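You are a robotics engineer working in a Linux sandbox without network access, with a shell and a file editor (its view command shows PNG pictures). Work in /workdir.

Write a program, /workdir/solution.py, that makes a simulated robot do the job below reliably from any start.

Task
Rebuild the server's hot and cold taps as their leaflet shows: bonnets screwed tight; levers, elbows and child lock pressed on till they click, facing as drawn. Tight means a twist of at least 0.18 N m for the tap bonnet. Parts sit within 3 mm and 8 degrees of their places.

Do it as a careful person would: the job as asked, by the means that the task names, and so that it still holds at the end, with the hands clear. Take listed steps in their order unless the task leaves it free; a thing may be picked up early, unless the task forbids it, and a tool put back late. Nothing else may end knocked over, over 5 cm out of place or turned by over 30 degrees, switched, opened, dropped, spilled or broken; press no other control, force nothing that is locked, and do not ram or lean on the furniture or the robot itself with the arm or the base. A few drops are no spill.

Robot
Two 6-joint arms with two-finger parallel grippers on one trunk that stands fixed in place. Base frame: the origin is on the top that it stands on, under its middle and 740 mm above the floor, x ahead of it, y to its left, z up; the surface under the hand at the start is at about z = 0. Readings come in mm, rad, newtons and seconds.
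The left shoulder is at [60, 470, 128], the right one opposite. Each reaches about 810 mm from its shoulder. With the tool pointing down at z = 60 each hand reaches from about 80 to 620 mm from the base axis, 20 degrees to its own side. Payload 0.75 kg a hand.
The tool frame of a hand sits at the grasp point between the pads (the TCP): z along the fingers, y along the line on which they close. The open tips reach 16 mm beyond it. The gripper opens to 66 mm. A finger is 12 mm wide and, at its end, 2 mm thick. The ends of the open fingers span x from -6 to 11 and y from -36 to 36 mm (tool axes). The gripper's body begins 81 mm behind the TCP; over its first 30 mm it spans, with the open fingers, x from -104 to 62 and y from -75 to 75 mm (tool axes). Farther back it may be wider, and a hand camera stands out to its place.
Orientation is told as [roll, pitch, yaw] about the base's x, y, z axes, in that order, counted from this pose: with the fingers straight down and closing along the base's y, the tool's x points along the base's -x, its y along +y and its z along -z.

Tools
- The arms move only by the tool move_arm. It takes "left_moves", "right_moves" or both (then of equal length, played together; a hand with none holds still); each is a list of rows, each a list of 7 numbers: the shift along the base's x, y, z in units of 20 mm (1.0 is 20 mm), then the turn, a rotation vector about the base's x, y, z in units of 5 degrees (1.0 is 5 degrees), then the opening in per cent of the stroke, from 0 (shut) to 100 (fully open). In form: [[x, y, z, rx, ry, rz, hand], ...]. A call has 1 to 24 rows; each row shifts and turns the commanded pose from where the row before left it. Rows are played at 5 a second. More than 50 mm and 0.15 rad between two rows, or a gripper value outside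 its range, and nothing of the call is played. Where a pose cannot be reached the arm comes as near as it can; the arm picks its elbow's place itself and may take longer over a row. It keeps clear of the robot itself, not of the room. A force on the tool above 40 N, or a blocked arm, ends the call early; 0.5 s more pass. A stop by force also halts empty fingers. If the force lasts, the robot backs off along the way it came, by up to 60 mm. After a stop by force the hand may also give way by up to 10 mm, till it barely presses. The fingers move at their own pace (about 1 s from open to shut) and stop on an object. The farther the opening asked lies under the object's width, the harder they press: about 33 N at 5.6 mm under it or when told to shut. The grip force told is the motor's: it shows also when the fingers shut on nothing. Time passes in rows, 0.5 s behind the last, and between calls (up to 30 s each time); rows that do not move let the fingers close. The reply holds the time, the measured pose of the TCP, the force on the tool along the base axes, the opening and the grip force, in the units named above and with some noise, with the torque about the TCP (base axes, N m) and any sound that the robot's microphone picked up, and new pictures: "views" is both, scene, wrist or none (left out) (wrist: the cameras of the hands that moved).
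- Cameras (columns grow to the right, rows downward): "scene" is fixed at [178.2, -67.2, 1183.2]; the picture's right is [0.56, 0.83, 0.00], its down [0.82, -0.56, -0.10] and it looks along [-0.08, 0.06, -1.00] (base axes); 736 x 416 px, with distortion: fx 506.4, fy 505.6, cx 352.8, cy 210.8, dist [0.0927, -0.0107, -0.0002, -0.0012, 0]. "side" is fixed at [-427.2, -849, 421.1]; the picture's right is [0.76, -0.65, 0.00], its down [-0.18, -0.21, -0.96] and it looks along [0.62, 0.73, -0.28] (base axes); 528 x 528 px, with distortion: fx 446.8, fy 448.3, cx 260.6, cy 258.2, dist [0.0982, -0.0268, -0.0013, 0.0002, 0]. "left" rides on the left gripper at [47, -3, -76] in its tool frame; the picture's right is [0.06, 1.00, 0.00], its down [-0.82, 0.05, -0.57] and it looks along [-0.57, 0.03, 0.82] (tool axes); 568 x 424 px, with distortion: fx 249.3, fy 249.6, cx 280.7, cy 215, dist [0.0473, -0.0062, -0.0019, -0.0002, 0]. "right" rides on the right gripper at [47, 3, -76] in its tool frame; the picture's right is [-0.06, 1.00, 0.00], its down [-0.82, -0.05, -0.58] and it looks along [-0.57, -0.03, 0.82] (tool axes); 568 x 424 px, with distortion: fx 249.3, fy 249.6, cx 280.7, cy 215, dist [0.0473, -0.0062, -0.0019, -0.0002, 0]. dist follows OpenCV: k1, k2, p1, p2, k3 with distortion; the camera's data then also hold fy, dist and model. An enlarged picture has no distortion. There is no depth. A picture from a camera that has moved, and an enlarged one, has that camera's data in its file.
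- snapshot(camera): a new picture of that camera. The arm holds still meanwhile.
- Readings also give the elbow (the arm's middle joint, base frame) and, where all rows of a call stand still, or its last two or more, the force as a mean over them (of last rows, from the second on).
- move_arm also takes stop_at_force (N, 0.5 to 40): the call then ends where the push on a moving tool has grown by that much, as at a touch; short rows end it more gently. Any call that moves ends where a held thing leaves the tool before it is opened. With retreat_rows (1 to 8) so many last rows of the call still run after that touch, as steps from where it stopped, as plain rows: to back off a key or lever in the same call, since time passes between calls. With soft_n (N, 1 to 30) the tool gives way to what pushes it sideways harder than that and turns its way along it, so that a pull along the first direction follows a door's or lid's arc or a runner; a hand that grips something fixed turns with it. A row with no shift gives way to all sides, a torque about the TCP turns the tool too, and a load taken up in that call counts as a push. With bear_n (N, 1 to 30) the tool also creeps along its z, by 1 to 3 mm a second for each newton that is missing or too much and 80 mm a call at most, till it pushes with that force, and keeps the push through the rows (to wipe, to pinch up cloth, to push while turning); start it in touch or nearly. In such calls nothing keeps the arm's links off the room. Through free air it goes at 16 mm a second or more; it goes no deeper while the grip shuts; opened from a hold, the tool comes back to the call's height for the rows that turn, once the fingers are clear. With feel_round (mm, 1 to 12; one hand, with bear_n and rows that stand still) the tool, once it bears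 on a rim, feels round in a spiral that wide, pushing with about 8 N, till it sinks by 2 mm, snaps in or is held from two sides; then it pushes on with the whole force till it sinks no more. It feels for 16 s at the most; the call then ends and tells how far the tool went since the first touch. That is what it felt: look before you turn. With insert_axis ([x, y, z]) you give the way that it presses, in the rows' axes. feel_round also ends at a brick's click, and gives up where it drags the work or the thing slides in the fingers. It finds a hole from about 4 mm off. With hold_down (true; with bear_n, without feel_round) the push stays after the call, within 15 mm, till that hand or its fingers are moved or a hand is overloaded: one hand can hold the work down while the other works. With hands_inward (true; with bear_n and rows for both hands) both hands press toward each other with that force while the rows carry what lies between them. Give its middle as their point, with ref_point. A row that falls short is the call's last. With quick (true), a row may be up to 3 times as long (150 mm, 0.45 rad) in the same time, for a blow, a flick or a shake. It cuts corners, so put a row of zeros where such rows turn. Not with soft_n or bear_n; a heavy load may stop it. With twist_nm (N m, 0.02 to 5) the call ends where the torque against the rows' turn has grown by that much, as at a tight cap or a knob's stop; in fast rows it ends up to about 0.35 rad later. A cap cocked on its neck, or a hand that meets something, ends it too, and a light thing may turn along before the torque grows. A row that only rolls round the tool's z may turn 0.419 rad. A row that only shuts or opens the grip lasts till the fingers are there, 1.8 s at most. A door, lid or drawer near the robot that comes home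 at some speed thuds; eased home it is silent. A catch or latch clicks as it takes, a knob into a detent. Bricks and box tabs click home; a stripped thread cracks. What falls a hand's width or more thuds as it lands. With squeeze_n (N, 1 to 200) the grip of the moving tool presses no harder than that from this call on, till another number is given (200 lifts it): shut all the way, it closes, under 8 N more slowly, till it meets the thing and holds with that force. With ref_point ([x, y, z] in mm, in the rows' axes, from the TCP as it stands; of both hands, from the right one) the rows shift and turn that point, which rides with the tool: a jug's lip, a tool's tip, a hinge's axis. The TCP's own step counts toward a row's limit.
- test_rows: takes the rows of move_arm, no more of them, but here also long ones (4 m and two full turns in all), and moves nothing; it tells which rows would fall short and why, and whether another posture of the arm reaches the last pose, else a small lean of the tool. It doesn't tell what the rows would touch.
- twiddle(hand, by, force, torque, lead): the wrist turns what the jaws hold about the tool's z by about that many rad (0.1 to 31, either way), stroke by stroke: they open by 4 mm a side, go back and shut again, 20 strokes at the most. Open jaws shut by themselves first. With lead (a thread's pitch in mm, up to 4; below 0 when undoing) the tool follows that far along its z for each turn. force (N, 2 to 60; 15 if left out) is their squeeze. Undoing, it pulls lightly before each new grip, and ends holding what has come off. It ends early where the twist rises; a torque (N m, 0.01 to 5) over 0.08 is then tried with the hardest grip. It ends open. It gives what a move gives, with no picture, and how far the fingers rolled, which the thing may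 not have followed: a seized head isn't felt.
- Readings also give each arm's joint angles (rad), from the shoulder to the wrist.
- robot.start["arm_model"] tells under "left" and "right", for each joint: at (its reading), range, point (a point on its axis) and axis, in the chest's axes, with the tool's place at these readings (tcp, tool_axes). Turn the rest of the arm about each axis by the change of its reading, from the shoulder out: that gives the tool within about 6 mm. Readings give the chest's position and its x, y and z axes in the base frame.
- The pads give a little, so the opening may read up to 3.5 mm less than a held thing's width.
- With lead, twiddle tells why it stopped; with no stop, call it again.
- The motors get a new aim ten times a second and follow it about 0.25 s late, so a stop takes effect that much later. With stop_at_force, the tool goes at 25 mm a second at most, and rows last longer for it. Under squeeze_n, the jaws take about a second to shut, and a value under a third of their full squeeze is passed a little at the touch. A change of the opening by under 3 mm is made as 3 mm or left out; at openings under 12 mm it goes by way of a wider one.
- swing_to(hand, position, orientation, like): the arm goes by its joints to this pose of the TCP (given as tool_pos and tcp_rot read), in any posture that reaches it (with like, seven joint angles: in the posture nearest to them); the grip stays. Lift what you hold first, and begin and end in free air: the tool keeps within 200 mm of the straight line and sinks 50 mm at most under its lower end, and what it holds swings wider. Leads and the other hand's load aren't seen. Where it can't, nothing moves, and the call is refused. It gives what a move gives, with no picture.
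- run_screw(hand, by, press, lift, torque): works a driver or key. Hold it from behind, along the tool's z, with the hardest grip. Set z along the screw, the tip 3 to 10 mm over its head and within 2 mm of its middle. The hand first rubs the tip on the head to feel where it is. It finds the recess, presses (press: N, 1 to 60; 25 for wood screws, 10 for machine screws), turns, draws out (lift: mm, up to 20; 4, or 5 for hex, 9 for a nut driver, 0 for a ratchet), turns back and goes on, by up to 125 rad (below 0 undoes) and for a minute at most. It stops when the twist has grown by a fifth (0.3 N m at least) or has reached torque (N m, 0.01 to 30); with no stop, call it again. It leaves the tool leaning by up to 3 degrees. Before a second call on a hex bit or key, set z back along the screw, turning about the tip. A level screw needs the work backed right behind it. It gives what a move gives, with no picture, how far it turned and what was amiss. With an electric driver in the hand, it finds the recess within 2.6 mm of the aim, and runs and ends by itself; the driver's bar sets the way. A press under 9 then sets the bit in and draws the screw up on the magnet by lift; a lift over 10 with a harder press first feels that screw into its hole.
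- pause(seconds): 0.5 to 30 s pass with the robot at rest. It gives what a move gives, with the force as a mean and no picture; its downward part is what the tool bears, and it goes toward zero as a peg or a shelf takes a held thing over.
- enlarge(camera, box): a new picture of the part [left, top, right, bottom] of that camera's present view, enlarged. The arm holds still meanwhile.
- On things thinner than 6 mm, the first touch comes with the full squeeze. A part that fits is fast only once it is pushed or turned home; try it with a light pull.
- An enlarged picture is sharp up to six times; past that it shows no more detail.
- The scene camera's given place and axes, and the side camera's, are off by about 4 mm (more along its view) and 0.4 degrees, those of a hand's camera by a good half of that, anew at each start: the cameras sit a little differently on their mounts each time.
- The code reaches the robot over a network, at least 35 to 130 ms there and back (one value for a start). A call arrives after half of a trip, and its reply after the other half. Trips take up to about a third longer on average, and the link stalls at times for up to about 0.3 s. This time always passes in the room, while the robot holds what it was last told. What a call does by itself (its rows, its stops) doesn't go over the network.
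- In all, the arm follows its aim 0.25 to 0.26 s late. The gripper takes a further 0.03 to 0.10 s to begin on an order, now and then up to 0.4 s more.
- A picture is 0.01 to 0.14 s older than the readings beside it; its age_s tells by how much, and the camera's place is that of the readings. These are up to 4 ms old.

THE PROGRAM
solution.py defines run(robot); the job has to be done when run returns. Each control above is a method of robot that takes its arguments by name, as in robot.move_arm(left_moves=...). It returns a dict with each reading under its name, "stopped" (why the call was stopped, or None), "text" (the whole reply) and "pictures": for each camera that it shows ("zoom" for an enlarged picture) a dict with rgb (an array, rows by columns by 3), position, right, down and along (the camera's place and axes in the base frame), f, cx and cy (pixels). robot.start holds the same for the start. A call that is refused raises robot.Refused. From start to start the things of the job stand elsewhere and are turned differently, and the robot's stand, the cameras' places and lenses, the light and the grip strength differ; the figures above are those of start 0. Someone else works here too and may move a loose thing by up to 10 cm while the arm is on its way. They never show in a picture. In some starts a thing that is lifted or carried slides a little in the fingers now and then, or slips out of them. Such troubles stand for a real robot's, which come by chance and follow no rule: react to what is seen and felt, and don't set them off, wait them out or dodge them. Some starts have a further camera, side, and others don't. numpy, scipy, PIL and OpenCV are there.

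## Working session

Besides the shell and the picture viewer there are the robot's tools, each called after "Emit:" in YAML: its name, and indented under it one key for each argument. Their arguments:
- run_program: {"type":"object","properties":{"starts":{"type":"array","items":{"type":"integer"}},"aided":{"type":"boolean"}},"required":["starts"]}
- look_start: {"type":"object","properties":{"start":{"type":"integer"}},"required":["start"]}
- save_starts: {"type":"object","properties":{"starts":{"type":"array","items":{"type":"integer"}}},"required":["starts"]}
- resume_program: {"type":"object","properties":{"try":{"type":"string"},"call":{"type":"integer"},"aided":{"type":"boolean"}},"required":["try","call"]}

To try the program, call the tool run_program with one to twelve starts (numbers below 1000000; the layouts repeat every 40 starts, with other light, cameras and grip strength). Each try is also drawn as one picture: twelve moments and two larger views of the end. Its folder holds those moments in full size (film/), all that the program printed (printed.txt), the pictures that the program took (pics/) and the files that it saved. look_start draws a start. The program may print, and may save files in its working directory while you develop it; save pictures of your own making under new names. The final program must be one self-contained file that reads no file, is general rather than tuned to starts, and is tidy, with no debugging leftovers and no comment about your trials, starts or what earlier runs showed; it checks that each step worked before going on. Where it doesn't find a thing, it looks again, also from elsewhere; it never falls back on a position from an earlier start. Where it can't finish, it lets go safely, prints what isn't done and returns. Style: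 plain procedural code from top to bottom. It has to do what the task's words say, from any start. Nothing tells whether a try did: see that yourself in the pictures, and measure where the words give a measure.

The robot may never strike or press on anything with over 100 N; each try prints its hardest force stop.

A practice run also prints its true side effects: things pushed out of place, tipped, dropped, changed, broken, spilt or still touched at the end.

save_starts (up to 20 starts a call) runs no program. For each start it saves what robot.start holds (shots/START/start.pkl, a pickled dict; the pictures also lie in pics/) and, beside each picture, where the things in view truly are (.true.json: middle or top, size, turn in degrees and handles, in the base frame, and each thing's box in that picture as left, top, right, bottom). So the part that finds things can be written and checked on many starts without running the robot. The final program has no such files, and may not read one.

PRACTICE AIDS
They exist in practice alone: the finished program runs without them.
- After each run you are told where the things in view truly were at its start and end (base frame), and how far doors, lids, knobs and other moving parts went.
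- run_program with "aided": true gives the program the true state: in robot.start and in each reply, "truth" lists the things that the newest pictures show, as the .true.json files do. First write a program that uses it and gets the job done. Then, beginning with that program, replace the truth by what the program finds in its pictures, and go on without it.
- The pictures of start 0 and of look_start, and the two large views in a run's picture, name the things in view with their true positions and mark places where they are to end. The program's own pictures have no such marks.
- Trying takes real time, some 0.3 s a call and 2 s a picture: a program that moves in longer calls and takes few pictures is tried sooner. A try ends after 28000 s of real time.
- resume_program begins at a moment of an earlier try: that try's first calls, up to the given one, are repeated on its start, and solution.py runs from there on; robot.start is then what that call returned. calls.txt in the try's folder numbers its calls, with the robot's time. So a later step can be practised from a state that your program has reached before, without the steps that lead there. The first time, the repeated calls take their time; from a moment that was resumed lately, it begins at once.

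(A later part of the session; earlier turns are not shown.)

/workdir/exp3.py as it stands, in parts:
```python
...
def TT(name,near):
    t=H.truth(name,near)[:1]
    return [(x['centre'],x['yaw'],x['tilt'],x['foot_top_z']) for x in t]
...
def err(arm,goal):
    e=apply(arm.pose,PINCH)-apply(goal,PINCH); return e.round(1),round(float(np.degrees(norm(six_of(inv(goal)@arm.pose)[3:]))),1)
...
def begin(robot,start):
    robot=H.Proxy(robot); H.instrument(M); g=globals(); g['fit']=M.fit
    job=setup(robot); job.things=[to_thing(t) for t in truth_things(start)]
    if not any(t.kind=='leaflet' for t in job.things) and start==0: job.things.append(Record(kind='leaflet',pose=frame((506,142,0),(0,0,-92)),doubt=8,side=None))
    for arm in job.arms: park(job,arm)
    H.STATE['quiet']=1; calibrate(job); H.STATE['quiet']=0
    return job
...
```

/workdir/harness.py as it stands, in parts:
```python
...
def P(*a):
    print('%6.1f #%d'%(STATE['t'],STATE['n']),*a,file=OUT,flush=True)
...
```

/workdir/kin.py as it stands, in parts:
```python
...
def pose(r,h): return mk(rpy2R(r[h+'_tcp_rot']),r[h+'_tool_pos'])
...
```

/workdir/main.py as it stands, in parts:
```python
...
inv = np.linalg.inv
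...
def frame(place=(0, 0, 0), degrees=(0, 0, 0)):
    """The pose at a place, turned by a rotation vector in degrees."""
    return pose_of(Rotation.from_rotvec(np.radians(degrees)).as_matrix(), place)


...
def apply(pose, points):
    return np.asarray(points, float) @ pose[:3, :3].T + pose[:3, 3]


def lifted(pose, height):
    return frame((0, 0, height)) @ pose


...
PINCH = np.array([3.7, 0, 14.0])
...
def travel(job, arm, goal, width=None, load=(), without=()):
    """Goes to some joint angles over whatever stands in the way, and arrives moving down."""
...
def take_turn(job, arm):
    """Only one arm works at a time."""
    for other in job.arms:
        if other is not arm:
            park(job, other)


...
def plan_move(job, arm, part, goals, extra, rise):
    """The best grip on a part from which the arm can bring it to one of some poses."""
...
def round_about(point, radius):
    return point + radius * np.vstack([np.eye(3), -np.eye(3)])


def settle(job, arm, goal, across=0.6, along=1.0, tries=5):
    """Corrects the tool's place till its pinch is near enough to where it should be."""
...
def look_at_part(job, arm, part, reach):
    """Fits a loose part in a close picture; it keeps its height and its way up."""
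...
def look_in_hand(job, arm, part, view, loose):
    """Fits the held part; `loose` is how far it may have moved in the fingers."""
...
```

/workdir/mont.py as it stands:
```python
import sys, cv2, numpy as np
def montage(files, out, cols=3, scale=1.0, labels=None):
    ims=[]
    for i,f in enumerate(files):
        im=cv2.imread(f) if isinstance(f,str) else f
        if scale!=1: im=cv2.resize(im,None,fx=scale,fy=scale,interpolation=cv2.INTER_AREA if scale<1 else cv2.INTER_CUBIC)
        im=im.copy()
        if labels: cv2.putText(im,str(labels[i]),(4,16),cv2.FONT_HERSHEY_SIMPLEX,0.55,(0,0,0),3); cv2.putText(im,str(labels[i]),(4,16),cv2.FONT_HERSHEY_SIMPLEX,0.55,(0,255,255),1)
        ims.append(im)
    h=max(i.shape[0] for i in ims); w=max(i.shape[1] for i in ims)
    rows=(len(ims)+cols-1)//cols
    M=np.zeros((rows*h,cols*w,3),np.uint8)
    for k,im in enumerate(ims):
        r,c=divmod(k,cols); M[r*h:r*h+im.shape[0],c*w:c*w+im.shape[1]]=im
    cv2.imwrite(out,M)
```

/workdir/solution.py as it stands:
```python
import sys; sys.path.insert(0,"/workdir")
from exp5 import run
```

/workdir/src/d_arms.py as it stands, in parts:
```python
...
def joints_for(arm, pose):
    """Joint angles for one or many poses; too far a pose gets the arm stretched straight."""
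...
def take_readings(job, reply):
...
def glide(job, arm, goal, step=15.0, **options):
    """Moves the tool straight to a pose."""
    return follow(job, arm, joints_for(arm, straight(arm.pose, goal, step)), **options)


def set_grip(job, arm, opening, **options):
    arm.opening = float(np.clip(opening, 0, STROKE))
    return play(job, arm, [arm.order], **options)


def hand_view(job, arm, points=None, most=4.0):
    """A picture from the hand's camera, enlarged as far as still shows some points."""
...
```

```bash
cd /workdir; for s in 0 40 80; do echo == $s; grep -E "PROBE|<move|==|grip|lifted|LOST" runs/013_start$s/out.txt | cut -c1-210; done
```

```text
== 0
  52.0 #22 == cup 1 left cost 0.5 0.0 lean 0.0 [-1.47  0.2   2.02 -0.    0.92 -0.05] [-1.22  0.23  1.7   0.    1.21  0.08]
  65.8 #32 grip 18.6 1.6 [0.2 0.6 0.6] 0.4
  67.3 #33 lifted 18.6 1.9
  78.0 #46 PROBE cup (0, 0) miss [0.1 0.2] after [ 0.8 -0.6 -0.2] dF [0. 7. 6.] w 18.6 [([191.0, 88.0, 83.0], -163.0, 3, [72.0, 93.0])]
  81.2 #49 == cup -1 left cost 0.8 0.2 lean 7.5 [-1.44  0.61  1.35 -0.1   1.27 -0.78] [-1.29  0.65  1.03  0.    1.6   0.02]
  89.4 #55 grip 18.2 2.0 [-0.9  1.2 -1.8] 0.2
  90.8 #56 lifted 18.2 2.6
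 101.4 #68 PROBE cup (0, 1) miss [-0.1  1. ] after [0.2 0.  0.3] dF [-2.  8.  5.] w 18.2 [([192.0, -8.0, 84.0], 106.0, 5, [73.0, 95.0])]
 106.2 #73 PROBE cup (0, -1) miss [ 0.3 -0.9] after [ 0.3 -0.8  0.4] dF [  3. -12.   4.] w 18.2 [([191.0, -8.0, 84.0], 105.0, 1, [74.0, 94.0])]
 111.0 #78 PROBE cup (0, 2) miss [0.1 1.8] after [ 1.1  1.1 -2. ] dF [  5. -17.   8.] w 18.1 [([193.0, -8.0, 82.0], 100.0, 1, [72.0, 93.0])]
 116.7 #84 PROBE cup (0, -2) miss [-0.1 -1.6] after [-0.4 -1.   3. ] dF [-3. 14.  4.] w 18.2 [([191.0, -7.0, 88.0], 101.0, 22, [75.0, 101.0])]
 125.6 #94 PROBE cup (0, 0) miss [0.2 0.2] after [-0.4 -0.5  4.9] dF [ 3. -8.  7.] w 18.2 [([192.0, -10.0, 90.0], 98.0, 25, [76.0, 103.0])]
 128.3 #97 == stem 1 left cost 0.1 0.0 lean 0.0 [-0.74  0.31  1.78  0.    1.05  0.07] [-1.22  0.23  1.69  0.    1.23  0.08]
 140.0 #106 grip 5.3 8.1 [ 1.8 -0.4  3.6] 0.5
 141.5 #107 lifted 5.3 8.3
 148.8 #115 PROBE stem (0, 0) miss [ 0.1 -0.1] after [ 0.6 -0.  -1.6] dF [-3.  8.  4.] w 5.3 [([192.0, 89.0, 85.0], 120.0, 0, [59.0, 111.0])]
 157.3 #119 == stem -1 right cost 0.1 0.0 lean 0.0 [ 1.21  0.21  1.94  0.    0.99 -0.07] [ 1.28  0.49  1.28 -0.    1.37 -0.03]
 171.8 #129 grip 5.1 10.8 [ 0.4 -0.4 -0.7] 0.2
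 173.2 #130 lifted 5.1 10.5
 185.8 #143 PROBE stem (0, 0) miss [-0.2  0.9] after [-2.5  1.6  7.6] dF [ 7. 26. 17.] w 5.3 [([191.0, -6.0, 106.0], -119.0, 45, [82.0, 130.0])]
 187.2 #144   <move_arm> {} heard: thud
 196.1 #148 == spring 1 left cost 0.3 0.1 lean 0.0 [-0.64  0.2   2.04 -0.    0.9  -0.1 ] [-1.22  0.22  1.67  0.    1.25  0.08]
 209.0 #157 grip 12.6 9.1 [-0.   0.4 -1.2] 0.3
 210.4 #158 lifted 12.6 9.6
 219.3 #166 PROBE spring (0, 0) miss [-0.2 -0.2] after [-0.1 -0.1 -0.7] dF [-2.  9.  3.] w 12.5 [([192.0, 88.0, 98.0], 82.0, 1, [90.0, 106.0])]
 222.9 #169 == spring -1 left cost 0.3 0.1 lean 0.0 [-0.9   0.21  2.03 -0.    0.9  -0.04] [-1.29  0.53  1.19  0.    1.42  0.02]
 233.4 #178 grip 13.4 5.8 [ 0.1  0.3 -1.4] 0.6
 234.8 #179 lifted 13.4 5.1
 243.1 #187 PROBE spring (0, 0) miss [ 0.  -0.4] after [0.3 0.2 3.4] dF [  6. -16.   9.] w 13.4 [([192.0, -7.0, 106.0], -160.0, 6, [97.0, 115.0])]
 246.2 #190 == ring 1 left cost 0.4 0.2 lean 0.0 [-0.61 -0.23  2.53  0.    0.84 -0.03] [-1.22  0.25  1.72  0.    1.17  0.08]
 256.2 #197 grip 34.2 11.6 [-0.2  0.4 -1.1] 0.3
 257.6 #198 lifted 34.6 1.1
 259.7 #200   <move_arm> {} stopped in row 2 (left hand): the held thing left the tool [cmd=meas]
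 270.5 #203   <move_arm> {} stopped in row 21 (left hand): the force on the tool passed its limit at 42 N  [cmd=meas]
 274.6 #206   <move_arm> {} stopped in row 4 (left hand): the force on the tool passed its limit at 50 N  [cmd=meas]
 276.3 #207   <move_arm> {} stopped in row 6 (left hand): the force on the tool passed its limit at 48 N  [cmd=meas]
 276.3 #208 PROBE ring (0, 0) miss [15.2 10.7] after [15.3 10.9  6.3] dF [-0.  0.  0.] w 0.0 [([236.0, 346.0, 21.0], -80.0, 12, [13.0, 28.0])]
 285.0 #212 == ring -1 right cost 0.2 0.0 lean 0.0 [0.69 0.02 2.25 0.   0.87 0.06] [ 1.28  0.5   1.31 -0.    1.32 -0.03]
 299.4 #223 grip 35.5 2.7 [-2.  -1.2 -1.2] 0.5
 301.6 #224   <move_arm> {} stopped in row 4 (right hand): the held thing left the tool [cmd=meas]
 301.6 #224 lifted 18.1 0.0
 301.6 #225 LOST
== 40
  49.9 #22 == cup 1 left cost 0.5 0.0 lean 0.0 [-1.47  0.2   2.02  0.    0.92 -0.05] [-1.23  0.23  1.7  -0.    1.21  0.08]
  62.1 #30 grip 17.6 2.7 [-0.3  0.5 -1.5] 0.2
  63.5 #31 lifted 17.4 2.8
  72.1 #42 PROBE cup (0, 0) miss [ 0.1 -0.2] after [-0.2 -0.9  2.8] dF [ 2. -4.  8.] w 17.4 [([191.0, 89.0, 87.0], -163.0, 13, [75.0, 99.0])]
  75.1 #45 == cup -1 left cost 0.8 0.2 lean 7.5 [-1.44  0.61  1.35 -0.1   1.27 -0.78] [-1.29  0.65  1.03  0.    1.59  0.01]
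  83.8 #51 grip 15.3 2.5 [ 0.5 -0.7 -0.4] 0.1
  85.2 #52 lifted 16.2 5.1
  93.2 #61 PROBE cup (0, 1) miss [0.1 1.2] after [0.9 0.9 2.9] dF [  6. -16.  13.] w 16.4 [([193.0, -7.0, 88.0], 108.0, 11, [76.0, 100.0])]
 101.9 #71 PROBE cup (0, -1) miss [ 0.9 -2.1] after [-0.3  0.1  1. ] dF [  7. -20.   1.] w 16.2 [([192.0, -9.0, 84.0], 108.0, 3, [73.0, 94.0])]
 109.0 #79 PROBE cup (0, 2) miss [-0.   1.8] after [ 0.4  1.1 -1. ] dF [ 2. -6.  4.] w 16.2 [([193.0, -8.0, 83.0], 110.0, 10, [72.0, 95.0])]
 116.0 #87 PROBE cup (0, -2) miss [-0.  -1.9] after [-0.5 -2.   7.7] dF [ 10. -38.  11.] w 16.2 [([190.0, -11.0, 92.0], 111.0, 5, [81.0, 103.0])]
 124.2 #97 PROBE cup (0, 0) miss [0.2 1.1] after [ 0.1 -1.7  2.8] dF [  5. -15.   5.] w 16.2 [([190.0, -9.0, 88.0], 114.0, 2, [77.0, 98.0])]
 127.1 #100 == stem 1 left cost 0.1 0.0 lean 0.0 [-0.74  0.31  1.78 -0.    1.05  0.07] [-1.23  0.22  1.69 -0.    1.23  0.08]
 140.4 #111 grip 5.0 10.6 [-1.8 -1.3 -3.3] 0.3
 141.8 #112 lifted 5.0 10.8
 151.3 #123 PROBE stem (0, 0) miss [-0.1 -0. ] after [ 0.6 -0.3  2. ] dF [-1. -2.  3.] w 5.0 [([191.0, 89.0, 88.0], 119.0, 0, [62.0, 114.0])]
 159.7 #127 == stem -1 right cost 0.1 0.0 lean 0.0 [ 1.21  0.21  1.94  0.    0.99 -0.07] [ 1.28  0.49  1.28  0.    1.37 -0.03]
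 173.4 #136 grip 5.0 11.7 [ 0.2 -1.7 -0.2] 0.3
 174.8 #137 lifted 5.0 11.3
 185.3 #150 PROBE stem (0, 0) miss [-0.2  1.1] after [-0.3 -0.6 -1.1] dF [ -5. -11.   5.] w 5.0 [([193.0, -8.0, 85.0], -121.0, 1, [59.0, 111.0])]
 194.6 #155 == spring 1 left cost 0.3 0.1 lean 0.0 [-0.64  0.2   2.04  0.    0.9  -0.1 ] [-1.23  0.22  1.68 -0.    1.25  0.08]
 204.8 #162 grip 12.8 8.7 [-0.5  0.3 -1.5] 0.2
 206.2 #163 lifted 12.8 8.6
 218.3 #176 PROBE spring (0, 0) miss [ 0.8 -0.3] after [-0.1 -0.3 -0.4] dF [ 0. -3.  1.] w 12.8 [([192.0, 88.0, 98.0], 91.0, 1, [90.0, 106.0])]
 221.3 #179 == spring -1 left cost 0.3 0.1 lean 0.0 [-0.9   0.21  2.03 -0.    0.9  -0.04] [-1.29  0.52  1.2  -0.    1.42  0.02]
 230.1 #186 grip 13.2 9.7 [ 1.7 -1.4  0.2] 0.4
 231.4 #187 lifted 13.4 0.6
 240.1 #196 PROBE spring (0, 0) miss [-0.1 -0.3] after [-0.  -0.6  0.5] dF [-1.  6.  6.] w 13.2 [([191.0, -7.0, 101.0], -165.0, 2, [92.0, 109.0])]
 243.1 #199 == ring 1 left cost 0.4 0.2 lean 0.0 [-0.61 -0.23  2.53 -0.    0.84 -0.03] [-1.23  0.24  1.72 -0.    1.17  0.08]
 254.2 #207 grip 30.9 3.5 [ 0.3  0.1 -0.1] 0.2
 256.8 #208   <move_arm> {} stopped in row 4 (left hand): the held thing left the tool [cmd=meas]
 256.8 #208 lifted 0.0 4.7
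 256.8 #209 LOST
== 80
  50.5 #23 == cup 1 left cost 0.5 0.0 lean 0.0 [-1.47  0.2   2.02  0.    0.92 -0.05] [-1.22  0.23  1.7   0.    1.21  0.08]
  65.3 #35 grip 16.8 4.7 [-0.3  1.1 -0.5] 0.4
  66.7 #36 lifted 16.5 5.0
  76.7 #49 PROBE cup (0, 0) miss [-1.2 -0. ] after [ 2.3 -0.   1.2] dF [-1.  5. 12.] w 16.8 [([192.0, 90.0, 86.0], -165.0, 22, [73.0, 99.0])]
  79.6 #52 == cup -1 left cost 0.8 0.2 lean 7.5 [-1.44  0.61  1.35 -0.1   1.27 -0.78] [-1.29  0.65  1.03  0.    1.59  0.02]
  88.1 #59 grip 16.5 7.6 [-0.2  0.8 -0.7] 0.2
  89.5 #60 lifted 16.0 6.5
 100.3 #73 PROBE cup (0, 1) miss [1.3 0.7] after [0.3 1.4 3.1] dF [  5. -17.   8.] w 16.0 [([193.0, -8.0, 86.0], 105.0, 0, [76.0, 96.0])]
 108.5 #83 PROBE cup (0, -1) miss [ 2.6 -0.9] after [-1.5 -0.3  3.3] dF [-2. 11.  6.] w 16.0 [([192.0, -9.0, 88.0], 108.0, 22, [74.0, 101.0])]
 114.3 #90 PROBE cup (0, 2) miss [0.3 2.1] after [-2.8  1.1  0.3] dF [  4. -16.   8.] w 16.0 [([193.0, -9.0, 86.0], 107.0, 38, [72.0, 100.0])]
 122.6 #100 PROBE cup (0, -2) miss [-0.1 -2.5] after [-0.7 -1.3  3.2] dF [  7. -19.  11.] w 16.0 [([190.0, -8.0, 89.0], 107.0, 39, [75.0, 103.0])]
 131.0 #110 PROBE cup (0, 0) miss [-0.   0.9] after [-0.7 -0.3  1.9] dF [  6. -22.  12.] w 16.0 [([191.0, -7.0, 88.0], 107.0, 39, [74.0, 102.0])]
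 133.9 #113 == stem 1 left cost 0.1 0.0 lean 0.0 [-0.74  0.31  1.78 -0.    1.05  0.07] [-1.22  0.23  1.69  0.    1.23  0.08]
 145.7 #121 grip 5.0 11.9 [-0.6 -0.3 -1.1] 0.3
 147.1 #122 lifted 5.0 11.3
 157.1 #132 PROBE stem (0, 0) miss [-0.2  0.1] after [ 0.5  0.  -2.7] dF [-1.  0.  8.] w 5.3 [([191.0, 90.0, 96.0], 120.0, 4, [70.0, 123.0])]
 165.7 #136 == stem -1 right cost 0.1 0.0 lean 0.0 [ 1.21  0.21  1.94  0.    0.99 -0.07] [ 1.28  0.49  1.28  0.    1.37 -0.03]
 179.2 #145 grip 5.0 10.9 [ 0.2 -0.1 -0.4] 0.4
 180.5 #146 lifted 5.0 12.0
 192.8 #158   <move_arm> {} stopped in row 9 (right hand): the force on the tool passed its limit at 40 N  [cmd=meas]
 192.8 #159 PROBE stem (0, 0) miss [-0.  -1.3] after [-1.1 -1.4 17.9] dF [ -4.  -4. -28.] w 5.3 [([193.0, -9.0, 116.0], -117.0, 16, [89.0, 144.0])]
 201.3 #163 == spring 1 left cost 0.3 0.1 lean 0.0 [-0.64  0.2   2.04  0.    0.9  -0.1 ] [-1.22  0.22  1.68  0.    1.25  0.08]
 214.3 #173 grip 12.9 7.5 [ 0.2 -0.1 -0.1] 0.4
 215.6 #174 lifted 12.9 8.0
 224.4 #183 PROBE spring (0, 0) miss [-0.2  0.1] after [ 1.  -0.2 -1. ] dF [-5.  8.  3.] w 12.9 [([191.0, 90.0, 99.0], 90.0, 1, [91.0, 107.0])]
 227.8 #186 == spring -1 left cost 0.3 0.1 lean 0.0 [-0.9   0.21  2.03 -0.    0.9  -0.04] [-1.29  0.53  1.19  0.    1.42  0.02]
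 237.7 #195 grip 13.4 7.3 [ 0.6 -0.2 -0.1] 0.2
 239.1 #196 lifted 13.4 6.8
 250.6 #209 PROBE spring (0, 0) miss [ 0.4 -0.3] after [-0.1  0.6  4.2] dF [-1.  0.  5.] w 13.4 [([193.0, -7.0, 106.0], -167.0, 16, [96.0, 116.0])]
 254.0 #212 == ring 1 left cost 0.4 0.2 lean 0.0 [-0.61 -0.23  2.53  0.    0.84 -0.03] [-1.22  0.25  1.72  0.    1.17  0.08]
 263.2 #218 grip 35.6 5.4 [ 0.7  0.6 -0.4] 0.3
 265.2 #219   <move_arm> {} stopped in row 4 (left hand): the held thing left the tool [cmd=meas]
 265.2 #219 lifted 13.4 0.0
 265.2 #220 LOST
```

```bash
cd /workdir && for s in 0 40 80 120; do echo == $s; awk '/== ring 1/{p=1} p' runs/013_start$s/out.txt | head -14 | cut -c1-200; done; grep -E "PROBE" runs/013_start120/out.txt | cut -c1-200
```

```text
== 0
 246.2 #190 == ring 1 left cost 0.4 0.2 lean 0.0 [-0.61 -0.23  2.53  0.    0.84 -0.03] [-1.22  0.25  1.72  0.    1.17  0.08]
 251.1 #192   fit74 ring q0.73 n 524 d [-0.2 -0.3 -0.3] [-0.3 -0.1 -0. ] at [234.  352.5  17.7]
 252.5 #193 over [-1.1 -0.8 -1.1] 0.3
 252.5 #194   fit75 ring q0.71 n 521 d [-0.1 -0.3  0. ] [-0.1 -0.  -0. ] at [234.1 352.7  17.7]
 253.8 #195 down [-0.2 -0.2  1.9] 0.4
 254.6 #196 settled [ 0.4  0.2 -0.5] 0.6
 256.2 #197 grip 34.2 11.6 [-0.2  0.4 -1.1] 0.3
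 257.6 #198 lifted 34.6 1.1
 257.6 #199   fit76 ring q0.40 n 468 d [1.  0.1 0.1] [-0.3  0.9 -0.2] at [235.8 352.3  50.7]
 257.6 #199 truth [([234.0, 349.0, 51.0], -78.0, 1, [48.0, 54.0])] est [236.6 351.6  53.4]
 259.7 #200   <move_arm> {} stopped in row 2 (left hand): the held thing left the tool [cmd=meas]
 259.7 #200 at 122 [ 44.4 257.5 -31.8] 41.7 13.9
 259.7 #201   fit77 ring q0.19 n 360 d [-0.4  0.  -0.1] [-0.   0.5 -0.1] at [242.7 347.6  90.3]
 259.7 #201   fit78 unit q0.36 n 295 d [-1.9 -2.1 -0.1] [ 0.   0.1 -0.2] at [195.8  40.1  -0.1]
== 40
 243.1 #199 == ring 1 left cost 0.4 0.2 lean 0.0 [-0.61 -0.23  2.53 -0.    0.84 -0.03] [-1.23  0.24  1.72 -0.    1.17  0.08]
 247.9 #201   fit74 ring q0.76 n 524 d [ 0.4 -0.1  0.1] [-0.3 -0.2  0. ] at [233.4 352.8  18.1]
 249.2 #202 over [-0.8 -0.1 -0.7] 0.3
 249.2 #203   fit75 ring q0.76 n 521 d [ 0.3 -0.1  0. ] [-0. -0.  0.] at [233.3 352.9  18.1]
 250.3 #204 down [0.2 0.8 1.2] 0.5
 251.9 #206 settled [-0.7  0.1 -0.5] 0.3
 254.2 #207 grip 30.9 3.5 [ 0.3  0.1 -0.1] 0.2
 256.8 #208   <move_arm> {} stopped in row 4 (left hand): the held thing left the tool [cmd=meas]
 256.8 #208 lifted 0.0 4.7
 256.8 #209   fit76 ring q0.06 n 257 d [-0.   0.1 -0. ] [-0.   0.   0.3] at [235.4 352.3  51.4]
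 256.8 #209 truth [([234.0, 346.0, 21.0], -79.0, 12, [14.0, 28.0])] est [235.3 352.3  53.9]
 256.8 #209 LOST
== 80
 254.0 #212 == ring 1 left cost 0.4 0.2 lean 0.0 [-0.61 -0.23  2.53  0.    0.84 -0.03] [-1.22  0.25  1.72  0.    1.17  0.08]
 258.7 #214   fit74 ring q0.78 n 523 d [-0.5  0.1  0.9] [-0.2 -0.1  0. ] at [233.7 352.9  18.9]
 259.9 #215 over [-0.8 -0.9 -0.9] 0.2
 259.9 #216   fit75 ring q0.77 n 522 d [ 0.4 -0.  -0.6] [-0. -0. -0.] at [233.6 353.1  18.4]
 261.0 #217 down [0.5 0.5 0.3] 0.4
 261.0 #217 settled [0.5 0.5 0.3] 0.4
 263.2 #218 grip 35.6 5.4 [ 0.7  0.6 -0.4] 0.3
 265.2 #219   <move_arm> {} stopped in row 4 (left hand): the held thing left the tool [cmd=meas]
 265.2 #219 lifted 13.4 0.0
 265.2 #220   fit76 ring q0.05 n 454 d [0.3 0.1 0.1] [-0.1 -0.4  0.3] at [235.7 352.8  44.8]
 265.2 #220 truth [([233.0, 350.0, 21.0], -78.0, 0, [18.0, 23.0])] est [235.9 352.6  47.4]
 265.2 #220 LOST
== 120
 222.2 #169 == ring 1 left cost 0.4 0.2 lean 0.0 [-0.61 -0.23  2.53 -0.    0.84 -0.03] [-1.23  0.24  1.73  0.    1.17  0.08]
 227.0 #171   fit58 ring q0.74 n 522 d [ 0.3 -0.2  0.2] [-0.2 -0.3 -0. ] at [232.7 352.6  18.2]
 228.3 #172 over [-1.2 -0.3 -0.4] 0.2
 228.3 #173   fit59 ring q0.76 n 520 d [ 0.1  0.  -0.3] [-0.1 -0.1 -0. ] at [232.3 352.9  17.9]
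 229.5 #174 down [-0.6 -0.3  0.8] 0.2
 229.5 #174 settled [-0.6 -0.3  0.8] 0.2
 231.3 #175 grip 35.2 10.3 [-0.9 -0.1  0.3] 0.2
 233.2 #176   <move_arm> {} stopped in row 4 (left hand): the held thing left the tool [cmd=meas]
 233.2 #176 lifted 11.8 0.1
 233.2 #177   fit60 ring q0.08 n 457 d [ 1.3 -0.1  0.5] [0.  0.7 0.3] at [232.6 352.3  46.2]
 233.2 #177 truth [([233.0, 349.0, 21.0], -79.0, 0, [18.0, 23.0])] est [233.7 351.7  49.3]
 233.2 #177 LOST
  74.7 #42 PROBE cup (0, 0) miss [0.  0.2] after [ 0.2 -0.7  3.3] dF [-1. -1. 15.] w 16.9 [([191.0, 88.0, 88.0], -165.0, 11, [76.0, 100.0])]
 100.9 #68 PROBE cup (0, 0) miss [-1.3 -1.6] after [ 1.1  0.7 -0.3] dF [ 1. -6.  3.] w 17.4 [([192.0, -7.0, 83.0], 105.0, 0, [73.0, 93.0])]
 126.8 #91 PROBE stem (0, 0) miss [0.9 0.2] after [0.1 0.4 0.2] dF [  4. -10.   8.] w 5.1 [([193.0, 88.0, 95.0], 125.0, 4, [68.0, 121.0])]
 161.3 #117 PROBE stem (0, 0) miss [0.1 0.5] after [-1.2 -0.5  1. ] dF [ 4. 13.  7.] w 5.1 [([193.0, -7.0, 87.0], -121.0, 1, [61.0, 113.0])]
 195.2 #143 PROBE spring (0, 0) miss [-0.2 -0.4] after [-0.9  1.   0.7] dF [  2. -12.   8.] w 12.4 [([193.0, 87.0, 100.0], 84.0, 2, [92.0, 108.0])]
 219.8 #166 PROBE spring (0, 0) miss [0.7 1. ] after [ 0.2 -0.4  2.2] dF [-2.  1.  1.] w 13.2 [([191.0, -7.0, 103.0], -165.0, 2, [94.0, 111.0])]
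```

```bash
cd /workdir && python -c "
from mont import montage
montage(['runs/013_start0/fits/075.jpg','runs/013_start0/fits/076.jpg','runs/013_start40/fits/076.jpg'],'tmp/a.png',3,1.0)"
```

```text
(no output)
```

View /workdir/tmp/a.png

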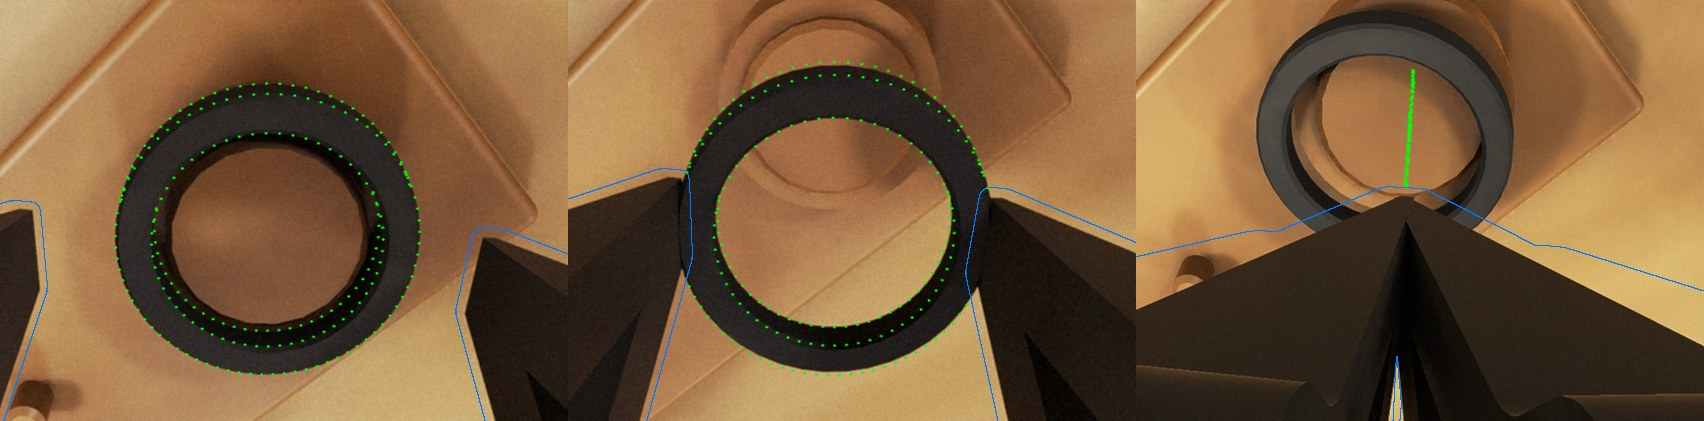

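```bash
cd /workdir && cat > exp6.py <<'E'
from exp3 import *
def run(robot):
    S=int(os.getcwd().split('start')[-1]); V=S//40
    job=begin(robot,S%40)
    rings=[t for t in job.things if t.kind=='ring']
    for i,part in enumerate(rings):
        grip=[(('pos',33.5),('pos',31.5)),(('pos',35),('sq',3)),(('sq',1),('sq',8))][V][i]
        arm=job.arms[0 if part.pose[1,3]>0 else 1]; take_turn(job,arm)
        plan=plan_move(job,arm,part,part.pose[None],0,30); home=part.pose
        for d in (-3,-1,1):
            G=frame((0,0,d-2.5))@plan.way.grip
            travel(job,arm,joints_for(arm,lifted(home@plan.way.grip,18)),48)
            part.pose=home; f=look_at_part(job,arm,part,8); home=part.pose=f.pose; goal=part.pose@G
            if f.quality<.5: break
            glide(job,arm,lifted(goal,1.5),6); settle(job,arm,goal,0.8,0.8)
            if grip[0]=='pos': set_grip(job,arm,grip[1],squeeze_n=200)
            else: set_grip(job,arm,0,squeeze_n=grip[1])
            st=lambda:(arm.width,job.reply[arm.hand+'_gripper_force'])
            a=st(); e=err(arm,goal)[0]; part.held=inv(arm.pose)@part.pose; part.held[1,3]=0
            ok=glide(job,arm,lifted(goal,30),6); b=st()
            if ok: ok=glide(job,arm,frame((-60,0,60),(0,0,0))@arm.pose,40) and glide(job,arm,lifted(goal,16),40)
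            c=st()
            view=hand_view(job,arm,round_about(apply(arm.pose@part.held,(0,0,2)),30))
            if arm.width>20: look_in_hand(job,arm,part,view,1.5)
            P('RING',grip,d,'err',e,a,b,c,ok,TT('sealing ring',arm.pose[:3,3]),'pinch',apply(arm.pose,PINCH).round(1))
            if ok:
                T=lifted(home,1.5)@inv(part.held); glide(job,arm,T,4)
            set_grip(job,arm,46); glide(job,arm,lifted(arm.pose,20),10)
E
sed -i 's/exp5/exp6/' solution.py
```

```text
(no output)
```

Emit:
run_program:
  starts: [0,40,80]
  aided: true

```text
start 0: the program ran to its end; ended at 126 s after 82 calls; force stops 0; side effects: none; picture: runs/014_start0/film.png
truly, at the start (base frame, mm): valve cup middle [96.0, 118.0, 10.0], turned -171.0 degrees; valve stem middle [361.0, 198.0, 26.0], turned 149.0 degrees; valve spring middle [339.0, 261.0, 8.0], turned 134.0 degrees; sealing ring middle [232.0, 350.0, 21.0], turned -78.0 degrees; valve cup middle [100.0, -5.0, 10.0], turned 144.0 degrees; valve stem middle [191.0, -127.0, 26.0], turned -122.0 degrees; valve spring middle [279.0, 195.0, 8.0], turned -139.0 degrees; sealing ring middle [286.0, -285.0, 21.0], turned -69.0 degrees; tap bonnet middle [28.0, 94.0, 12.0], turned 93.0 degrees; red tap lever middle [6.0, -300.0, 13.0], turned -27.0 degrees; inlet elbow middle [350.0, 362.0, 8.0], turned -113.0 degrees; tap bonnet middle [121.0, -113.0, 12.0], turned -75.0 degrees; blue tap lever middle [45.0, 306.0, 10.0], turned -4.0 degrees; inlet elbow middle [22.0, -90.0, 8.0], turned 131.0 degrees; child lock button middle [121.0, 62.0, 7.0], turned 55.0 degrees; tap parts block middle [242.0, 303.0, 10.0], turned -78.0 degrees
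truly, at the end (base frame, mm): valve cup middle [96.0, 118.0, 10.0], turned -171.0 degrees; valve stem middle [361.0, 198.0, 26.0], turned 149.0 degrees; valve spring middle [339.0, 261.0, 8.0], turned 134.0 degrees; sealing ring middle [233.0, 348.0, 21.0], turned -77.0 degrees; valve cup middle [100.0, -5.0, 10.0], turned 144.0 degrees; valve stem middle [191.0, -127.0, 26.0], turned -122.0 degrees; valve spring middle [279.0, 195.0, 8.0], turned -139.0 degrees; sealing ring middle [291.0, -291.0, 20.0], turned -70.0 degrees; tap bonnet middle [28.0, 94.0, 12.0], turned 93.0 degrees; red tap lever middle [6.0, -300.0, 13.0], turned -27.0 degrees; inlet elbow middle [350.0, 362.0, 8.0], turned -113.0 degrees; tap bonnet middle [121.0, -113.0, 12.0], turned -75.0 degrees; blue tap lever middle [45.0, 306.0, 10.0], turned -4.0 degrees; inlet elbow middle [22.0, -90.0, 8.0], turned 131.0 degrees; child lock button middle [121.0, 62.0, 7.0], turned 55.0 degrees; tap parts block middle [268.0, -242.0, 10.0], turned -67.0 degrees

start 40: the program ran to its end; ended at 114 s after 73 calls; force stops 0; side effects: none; picture: runs/014_start40/film.png
truly, at the start (base frame, mm): valve cup middle [96.0, 118.0, 10.0], turned -171.0 degrees; valve stem middle [361.0, 198.0, 26.0], turned 149.0 degrees; valve spring middle [339.0, 261.0, 8.0], turned 134.0 degrees; sealing ring middle [232.0, 350.0, 21.0], turned -78.0 degrees; valve cup middle [100.0, -5.0, 10.0], turned 144.0 degrees; valve stem middle [191.0, -127.0, 26.0], turned -122.0 degrees; valve spring middle [279.0, 195.0, 8.0], turned -139.0 degrees; sealing ring middle [286.0, -285.0, 21.0], turned -69.0 degrees; tap bonnet middle [28.0, 94.0, 12.0], turned 93.0 degrees; red tap lever middle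 [6.0, -300.0, 13.0], turned -27.0 degrees; inlet elbow middle [350.0, 362.0, 8.0], turned -113.0 degrees; tap bonnet middle [121.0, -113.0, 12.0], turned -75.0 degrees; blue tap lever middle [45.0, 306.0, 10.0], turned -4.0 degrees; inlet elbow middle [22.0, -90.0, 8.0], turned 131.0 degrees; child lock button middle [121.0, 62.0, 7.0], turned 55.0 degrees; tap parts block middle [269.0, -240.0, 10.0], turned -69.0 degrees
truly, at the end (base frame, mm): valve cup middle [96.0, 118.0, 10.0], turned -171.0 degrees; valve stem middle [361.0, 198.0, 26.0], turned 149.0 degrees; valve spring middle [339.0, 261.0, 8.0], turned 134.0 degrees; sealing ring middle [244.0, 361.0, 27.0], turned -34.0 degrees; valve cup middle [100.0, -5.0, 10.0], turned 144.0 degrees; valve stem middle [191.0, -127.0, 26.0], turned -122.0 degrees; valve spring middle [279.0, 195.0, 8.0], turned -139.0 degrees; sealing ring middle [288.0, -286.0, 21.0], turned -70.0 degrees; tap bonnet middle [28.0, 94.0, 12.0], turned 93.0 degrees; red tap lever middle [6.0, -300.0, 13.0], turned -27.0 degrees; inlet elbow middle [350.0, 362.0, 8.0], turned -113.0 degrees; tap bonnet middle [121.0, -113.0, 12.0], turned -75.0 degrees; blue tap lever middle [45.0, 306.0, 10.0], turned -4.0 degrees; inlet elbow middle [22.0, -90.0, 8.0], turned 131.0 degrees; child lock button middle [121.0, 62.0, 7.0], turned 55.0 degrees; tap parts block middle [269.0, -242.0, 10.0], turned -68.0 degrees

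start 80: the program ran to its end; ended at 103 s after 62 calls; force stops 0; side effects: none; picture: runs/014_start80/film.png
truly, at the start (base frame, mm): valve cup middle [96.0, 118.0, 10.0], turned -171.0 degrees; valve stem middle [361.0, 198.0, 26.0], turned 149.0 degrees; valve spring middle [339.0, 261.0, 8.0], turned 134.0 degrees; sealing ring middle [232.0, 350.0, 21.0], turned -78.0 degrees; valve cup middle [100.0, -5.0, 10.0], turned 144.0 degrees; valve stem middle [191.0, -127.0, 26.0], turned -122.0 degrees; valve spring middle [279.0, 195.0, 8.0], turned -139.0 degrees; sealing ring middle [286.0, -285.0, 21.0], turned -69.0 degrees; tap bonnet middle [28.0, 94.0, 12.0], turned 93.0 degrees; red tap lever middle [6.0, -300.0, 13.0], turned -27.0 degrees; inlet elbow middle [350.0, 362.0, 8.0], turned -113.0 degrees; tap bonnet middle [121.0, -113.0, 12.0], turned -75.0 degrees; blue tap lever middle [45.0, 306.0, 10.0], turned -4.0 degrees; inlet elbow middle [22.0, -90.0, 8.0], turned 131.0 degrees; child lock button middle [121.0, 62.0, 7.0], turned 55.0 degrees; tap parts block middle [269.0, -240.0, 10.0], turned -69.0 degrees
truly, at the end (base frame, mm): valve cup middle [96.0, 118.0, 10.0], turned -171.0 degrees; valve stem middle [361.0, 198.0, 26.0], turned 149.0 degrees; valve spring middle [339.0, 261.0, 8.0], turned 134.0 degrees; sealing ring middle [232.0, 349.0, 21.0], turned -78.0 degrees; valve cup middle [100.0, -5.0, 10.0], turned 144.0 degrees; valve stem middle [191.0, -127.0, 26.0], turned -122.0 degrees; valve spring middle [279.0, 195.0, 8.0], turned -139.0 degrees; sealing ring middle [286.0, -285.0, 21.0], turned -69.0 degrees; tap bonnet middle [28.0, 94.0, 12.0], turned 93.0 degrees; red tap lever middle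 [6.0, -300.0, 13.0], turned -27.0 degrees; inlet elbow middle [350.0, 362.0, 8.0], turned -113.0 degrees; tap bonnet middle [121.0, -113.0, 12.0], turned -75.0 degrees; blue tap lever middle [45.0, 306.0, 10.0], turned -4.0 degrees; inlet elbow middle [22.0, -90.0, 8.0], turned 131.0 degrees; child lock button middle [121.0, 62.0, 7.0], turned 55.0 degrees; tap parts block middle [269.0, -240.0, 10.0], turned -69.0 degrees
```

```bash
cd /workdir && for s in 0 40 80; do echo == $s; grep -E "RING|<move|ring q" runs/014_start$s/out.txt | cut -c8-230; done
```

```text
== 0
#24   fit4 ring q0.67 n 522 d [ 0.2 -0.5 -0.3] [-0.3  0.   0. ] at [233.9 352.4  17.7]
#28   <move_arm> {} stopped in row 3 (left hand): the held thing left the tool [cmd=meas]
#29   fit5 ring q0.37 n 470 d [ 1.1 -0.   0.7] [-0.1 -7.7 -0.1] at [233.6 352.1  30.6]
#29 RING ('pos', 33.5) -3 err [ 0.  -0.3 -0.9] (35.2, 9.9) (32.5, 0.5) (32.5, 0.5) False [([233.0, 348.0, 26.0], -78.0, 1, [23.0, 29.0])] pinch [235.3 351.1  27.5]
#33   fit6 ring q0.70 n 522 d [-0.2 -0.2  0.1] [ 0.  0. -0.] at [234.9 351.5  17.8]
#36   <move_arm> {'squeeze_n': 200} stopped in row 1 (left hand): the held thing left the tool [cmd=meas]
#37   <move_arm> {} stopped in row 2 (left hand): the held thing left the tool [cmd=meas]
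#38   fit7 ring q0.19 n 448 d [-1.1  0.   0.4] [ 0.2  3.7 -0.3] at [235.3 350.5  27.1]
#38 RING ('pos', 33.5) -1 err [-0.1 -0.7  0.9] (34.7, 8.0) (32.3, 0.1) (32.3, 0.1) False [([232.0, 349.0, 21.0], -79.0, 0, [18.0, 23.0])] pinch [234.6 350.9  27.4]
#42   fit8 ring q0.74 n 521 d [-0.2  0.1  0. ] [-0.1 -0.2  0.1] at [234.1 351.5  17.8]
#45   <move_arm> {} stopped in row 3 (left hand): the held thing left the tool [cmd=meas]
#46   fit9 ring q0.20 n 455 d [-0.4  0.1  0.4] [-0.1  4.6 -0.1] at [234.5 351.4  30.1]
#46 RING ('pos', 33.5) 1 err [ 0.   0.2 -0.1] (35.4, 10.3) (32.3, 0.2) (32.3, 0.2) False [([233.0, 348.0, 21.0], -77.0, 0, [18.0, 23.0])] pinch [234.1 351.5  31.5]
#51   fit10 ring q0.70 n 522 d [-0.6 -0.3  0.9] [ 0.1 -0.2  0. ] at [ 294.6 -282.7   18.9]
#58   <move_arm> {} stopped in row 3 (right hand): the held thing left the tool [cmd=meas]
#59   fit11 ring q0.44 n 446 d [ 1.   0.1 -0.3] [1.2 2.2 0.2] at [ 295.1 -282.8   31.3]
#59 RING ('pos', 31.5) -3 err [-0.2 -0.2 -0.1] (35.0, 19.2) (31.7, 7.6) (31.7, 7.6) False [([288.0, -285.0, 32.0], -69.0, 7, [26.0, 38.0])] pinch [ 295.7 -282.6   28. ]
#63   fit12 ring q0.69 n 521 d [0.1 0.2 0. ] [-0.  -0.3 -0.1] at [ 297.2 -282.9   18.9]
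#67   <move_arm> {} stopped in row 3 (right hand): the held thing left the tool [cmd=meas]
#68   fit13 ring q0.52 n 455 d [ 1.6 -0.  -1.1] [-1.2  2.9 -0.1] at [ 295.8 -283.3   31.4]
#68 RING ('pos', 31.5) -1 err [-0.4  0.1 -0.1] (35.0, 18.6) (31.4, 6.8) (31.4, 6.8) False [([288.0, -285.0, 32.0], -67.0, 1, [29.0, 35.0])] pinch [ 296.9 -282.5   29.2]
#72   fit14 ring q0.70 n 521 d [-0.2  0.1  0.3] [ 0.2 -0.1  0.1] at [ 296.4 -283.7   19.3]
#79   fit15 ring q0.21 n 480 d [ 1.  -0.6  1.1] [-0.9 -4.  -1.1] at [ 292.8 -283.7   34. ]
#79 RING ('pos', 31.5) 1 err [0.  0.7 0.4] (31.7, 1.1) (31.4, 0.0) (31.4, 0.0) True [([289.0, -286.0, 21.0], -71.0, 0, [18.0, 23.0])] pinch [ 293.5 -282.6   36.6]
== 40
#24   fit4 ring q0.71 n 521 d [ 0.1 -0.3  0.1] [-0.3 -0.   0. ] at [233.  353.1  18.1]
#32   fit5 ring q0.49 n 468 d [2.1 0.1 1.5] [0.  3.6 0. ] at [229.2 355.2  32.6]
#32 RING ('pos', 35) -3 err [ 0.3 -0.6  0.4] (35.3, 0.5) (35.3, 0.8) (35.1, 0.7) True [([230.0, 351.0, 31.0], -78.0, 0, [29.0, 34.0])] pinch [231.2 353.8  31.4]
#37   fit6 ring q0.26 n 521 d [ 0.7 -0.7 -1.2] [-0.   0.1 -0. ] at [232.4 352.1  16.9]
#40   fit7 ring q0.75 n 497 d [0.2 0.5 2.1] [ 0.1 -0.5  0. ] at [ 295.1 -281.5   20.1]
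#48   <move_arm> {} stopped in row 6 (right hand): the held thing left the tool [cmd=meas]
#49 RING ('sq', 3) -3 err [ 0.3  0.8 -0. ] (31.9, 13.8) (15.1, 0.1) (15.1, 0.1) False [([286.0, -286.0, 21.0], -69.0, 0, [18.0, 23.0])] pinch [ 295.7 -282.5   45.3]
#53   fit8 ring q0.76 n 521 d [-0.1  0.1 -0.2] [ 0.1 -0.2  0. ] at [ 295.1 -282.7   19.8]
#61   <move_arm> {} stopped in row 5 (right hand): the held thing left the tool [cmd=meas]
#62 RING ('sq', 3) -1 err [-0.3  0.7  0.4] (32.5, 6.7) (10.7, 0.1) (10.7, 0.1) False [([287.0, -286.0, 21.0], -69.0, 0, [18.0, 23.0])] pinch [ 297.4 -282.2   43.3]
#66   fit9 ring q0.74 n 521 d [0.2 0.1 0. ] [ 0. -0.  0.] at [ 295.6 -283.    19.8]
#69   <move_arm> {'squeeze_n': 3} stopped in row 1 (right hand): the held thing left the tool [cmd=meas]
#70   <move_arm> {} stopped in row 5 (right hand): the held thing left the tool [cmd=meas]
#71 RING ('sq', 3) 1 err [-0.8 -1.6 -2.5] (33.8, 12.4) (12.6, 0.1) (12.6, 0.1) False [([288.0, -286.0, 21.0], -70.0, 0, [18.0, 23.0])] pinch [ 296.8 -281.9   42.7]
== 80
#25   fit4 ring q0.73 n 522 d [-0.6 -0.   0.5] [-0.3  0.   0. ] at [234.2 353.2  18.5]
#33   <move_arm> {} stopped in row 5 (left hand): the held thing left the tool [cmd=meas]
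#34 RING ('sq', 1) -3 err [ 2.6 -0.3  1.2] (33.3, 0.7) (0.0, 25.6) (0.0, 25.6) False [([232.0, 350.0, 21.0], -80.0, 0, [18.0, 23.0])] pinch [235.1 352.6  43.2]
#38   fit5 ring q0.79 n 522 d [-0.1  0.   0.3] [-0.  -0.1  0.1] at [233.9 353.9  18.8]
#45   fit6 ring q0.50 n 449 d [ 1.2  0.1 -1.3] [-0.4  1.8  0.2] at [230.2 354.6  35.8]
#45 RING ('sq', 1) -1 err [-0.7 -0.6 -0.3] (35.8, 0.3) (35.8, 0.8) (35.8, 0.2) True [([229.0, 350.0, 36.0], -80.0, 1, [33.0, 39.0])] pinch [230.8 354.   33.2]
#50   fit7 ring q0.79 n 522 d [ 0.2  0.2 -0.4] [-0.1  0.  -0. ] at [233.  352.2  18.4]
#56   <move_arm> {} stopped in row 5 (left hand): the held thing left the tool [cmd=meas]
#57 RING ('sq', 1) 1 err [-1.1 -0.3 -0.5] (35.6, 3.6) (4.5, 0.1) (4.5, 0.1) False [([232.0, 349.0, 21.0], -78.0, 0, [18.0, 23.0])] pinch [233.5 352.6  43. ]
#62   fit8 ring q0.22 n 521 d [-0.2 -0.6  1.6] [ 0.1 -0.1  0. ] at [ 292.5 -282.5   19.6]
```

```bash
cd /workdir && python -c "
from mont import montage
montage(['runs/014_start0/fits/%03d.jpg'%k for k in (5,11,13)]+['runs/014_start40/fits/005.jpg','runs/014_start40/fits/006.jpg','runs/014_start80/fits/006.jpg'],'tmp/a.png',3,1.0)"
```

```text
(no output)
```

View /workdir/tmp/a.png

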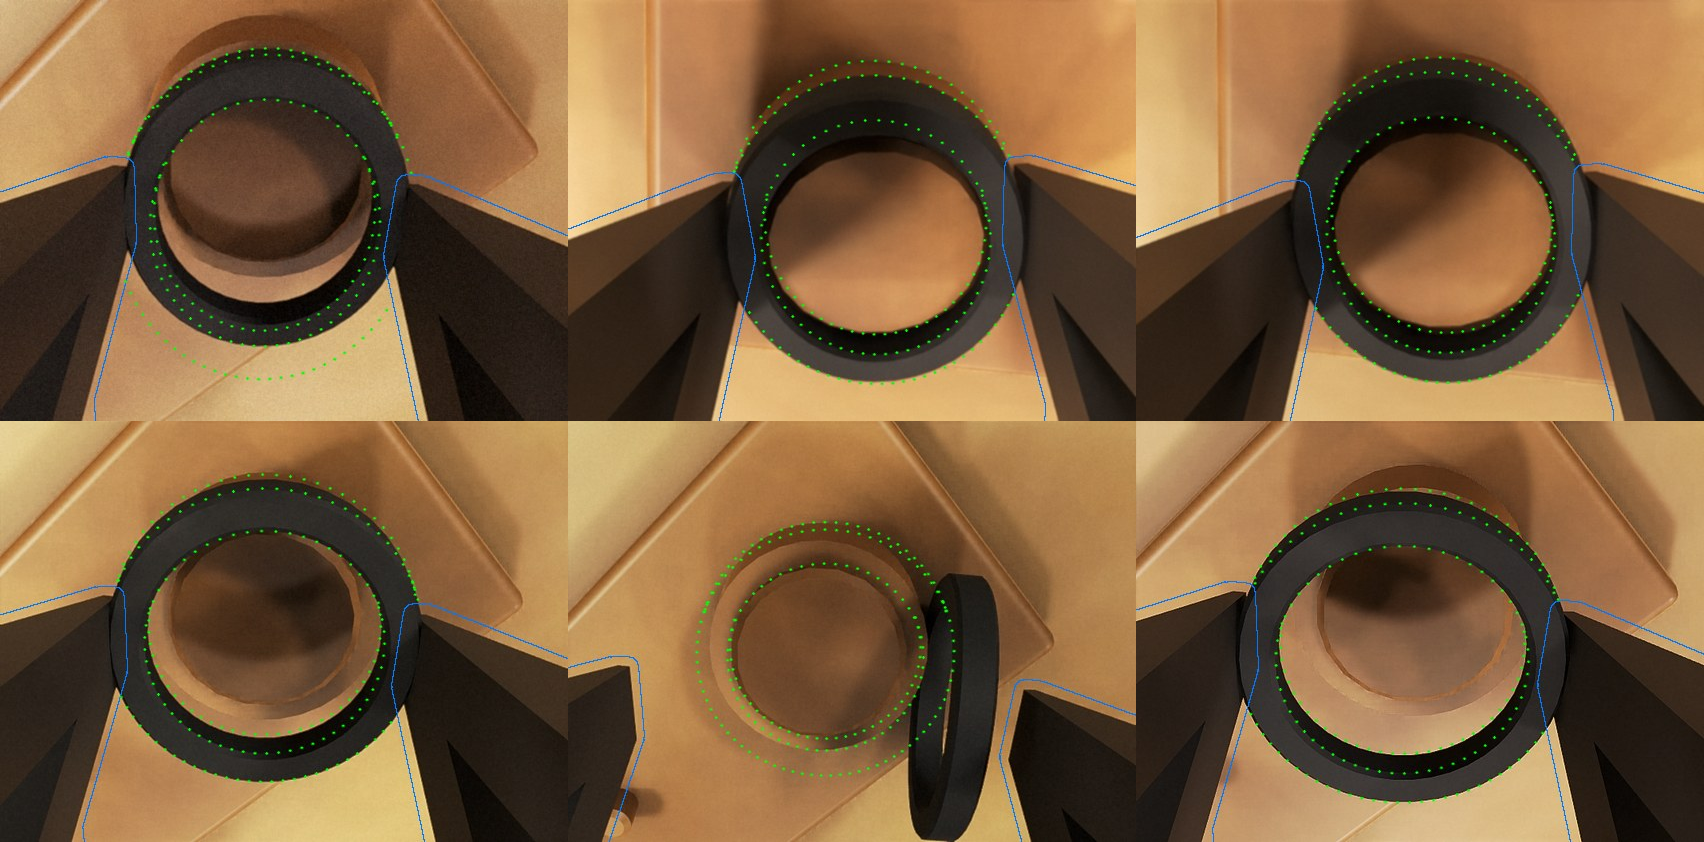

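```bash
cd /workdir && cat > exp6.py <<'E'
from exp3 import *
def run(robot):
    S=int(os.getcwd().split('start')[-1]); V=S//40
    job=begin(robot,S%40)
    rings=[t for t in job.things if t.kind=='ring']
    for i,part in enumerate(rings):
        arm=job.arms[0 if part.pose[1,3]>0 else 1]; take_turn(job,arm)
        plan=plan_move(job,arm,part,part.pose[None],0,30); home=part.pose
        for w in [[(34.5,35,34),(33,32,33)],[(31,30,31),(29,27,29)]][V][i]:
            d=-4
            G=frame((0,0,d-2.5))@plan.way.grip
            travel(job,arm,joints_for(arm,lifted(home@plan.way.grip,18)),48)
            part.pose=home; f=look_at_part(job,arm,part,8); home=part.pose=f.pose; goal=part.pose@G
            if f.quality<.5: break
            glide(job,arm,lifted(goal,1.5),6); settle(job,arm,goal,0.8,0.8)
            st=lambda:(arm.width,job.reply[arm.hand+'_gripper_force'])
            set_grip(job,arm,w,squeeze_n=200); log=[st()]
            for k in range(3): take_readings(job,job.robot.pause(seconds=.6)); log.append(st())
            part.held=inv(arm.pose)@part.pose; part.held[1,3]=0; log.append('lift')
            for h in (3,6,10,20):
                ok=glide(job,arm,lifted(goal,h),3); log.append(st()+(round(apply(arm.pose,PINCH)[2]),))
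            glide(job,arm,frame((-60,0,60),(0,0,0))@arm.pose,40); glide(job,arm,lifted(goal,22),40); log.append(st())
            view=hand_view(job,arm,round_about(apply(arm.pose@part.held,(0,0,2)),30))
            t=TT('sealing ring',arm.pose[:3,3])
            P('RING',w,log,t,'pinch',apply(arm.pose,PINCH).round(1))
            dz=t[0][0][2]-apply(arm.pose,PINCH)[2]
            if abs(dz)<10: glide(job,arm,lifted(goal,23-dz-apply(goal,PINCH)[2]),4)
            set_grip(job,arm,46); glide(job,arm,lifted(arm.pose,20),10)
E
```

```text
(no output)
```

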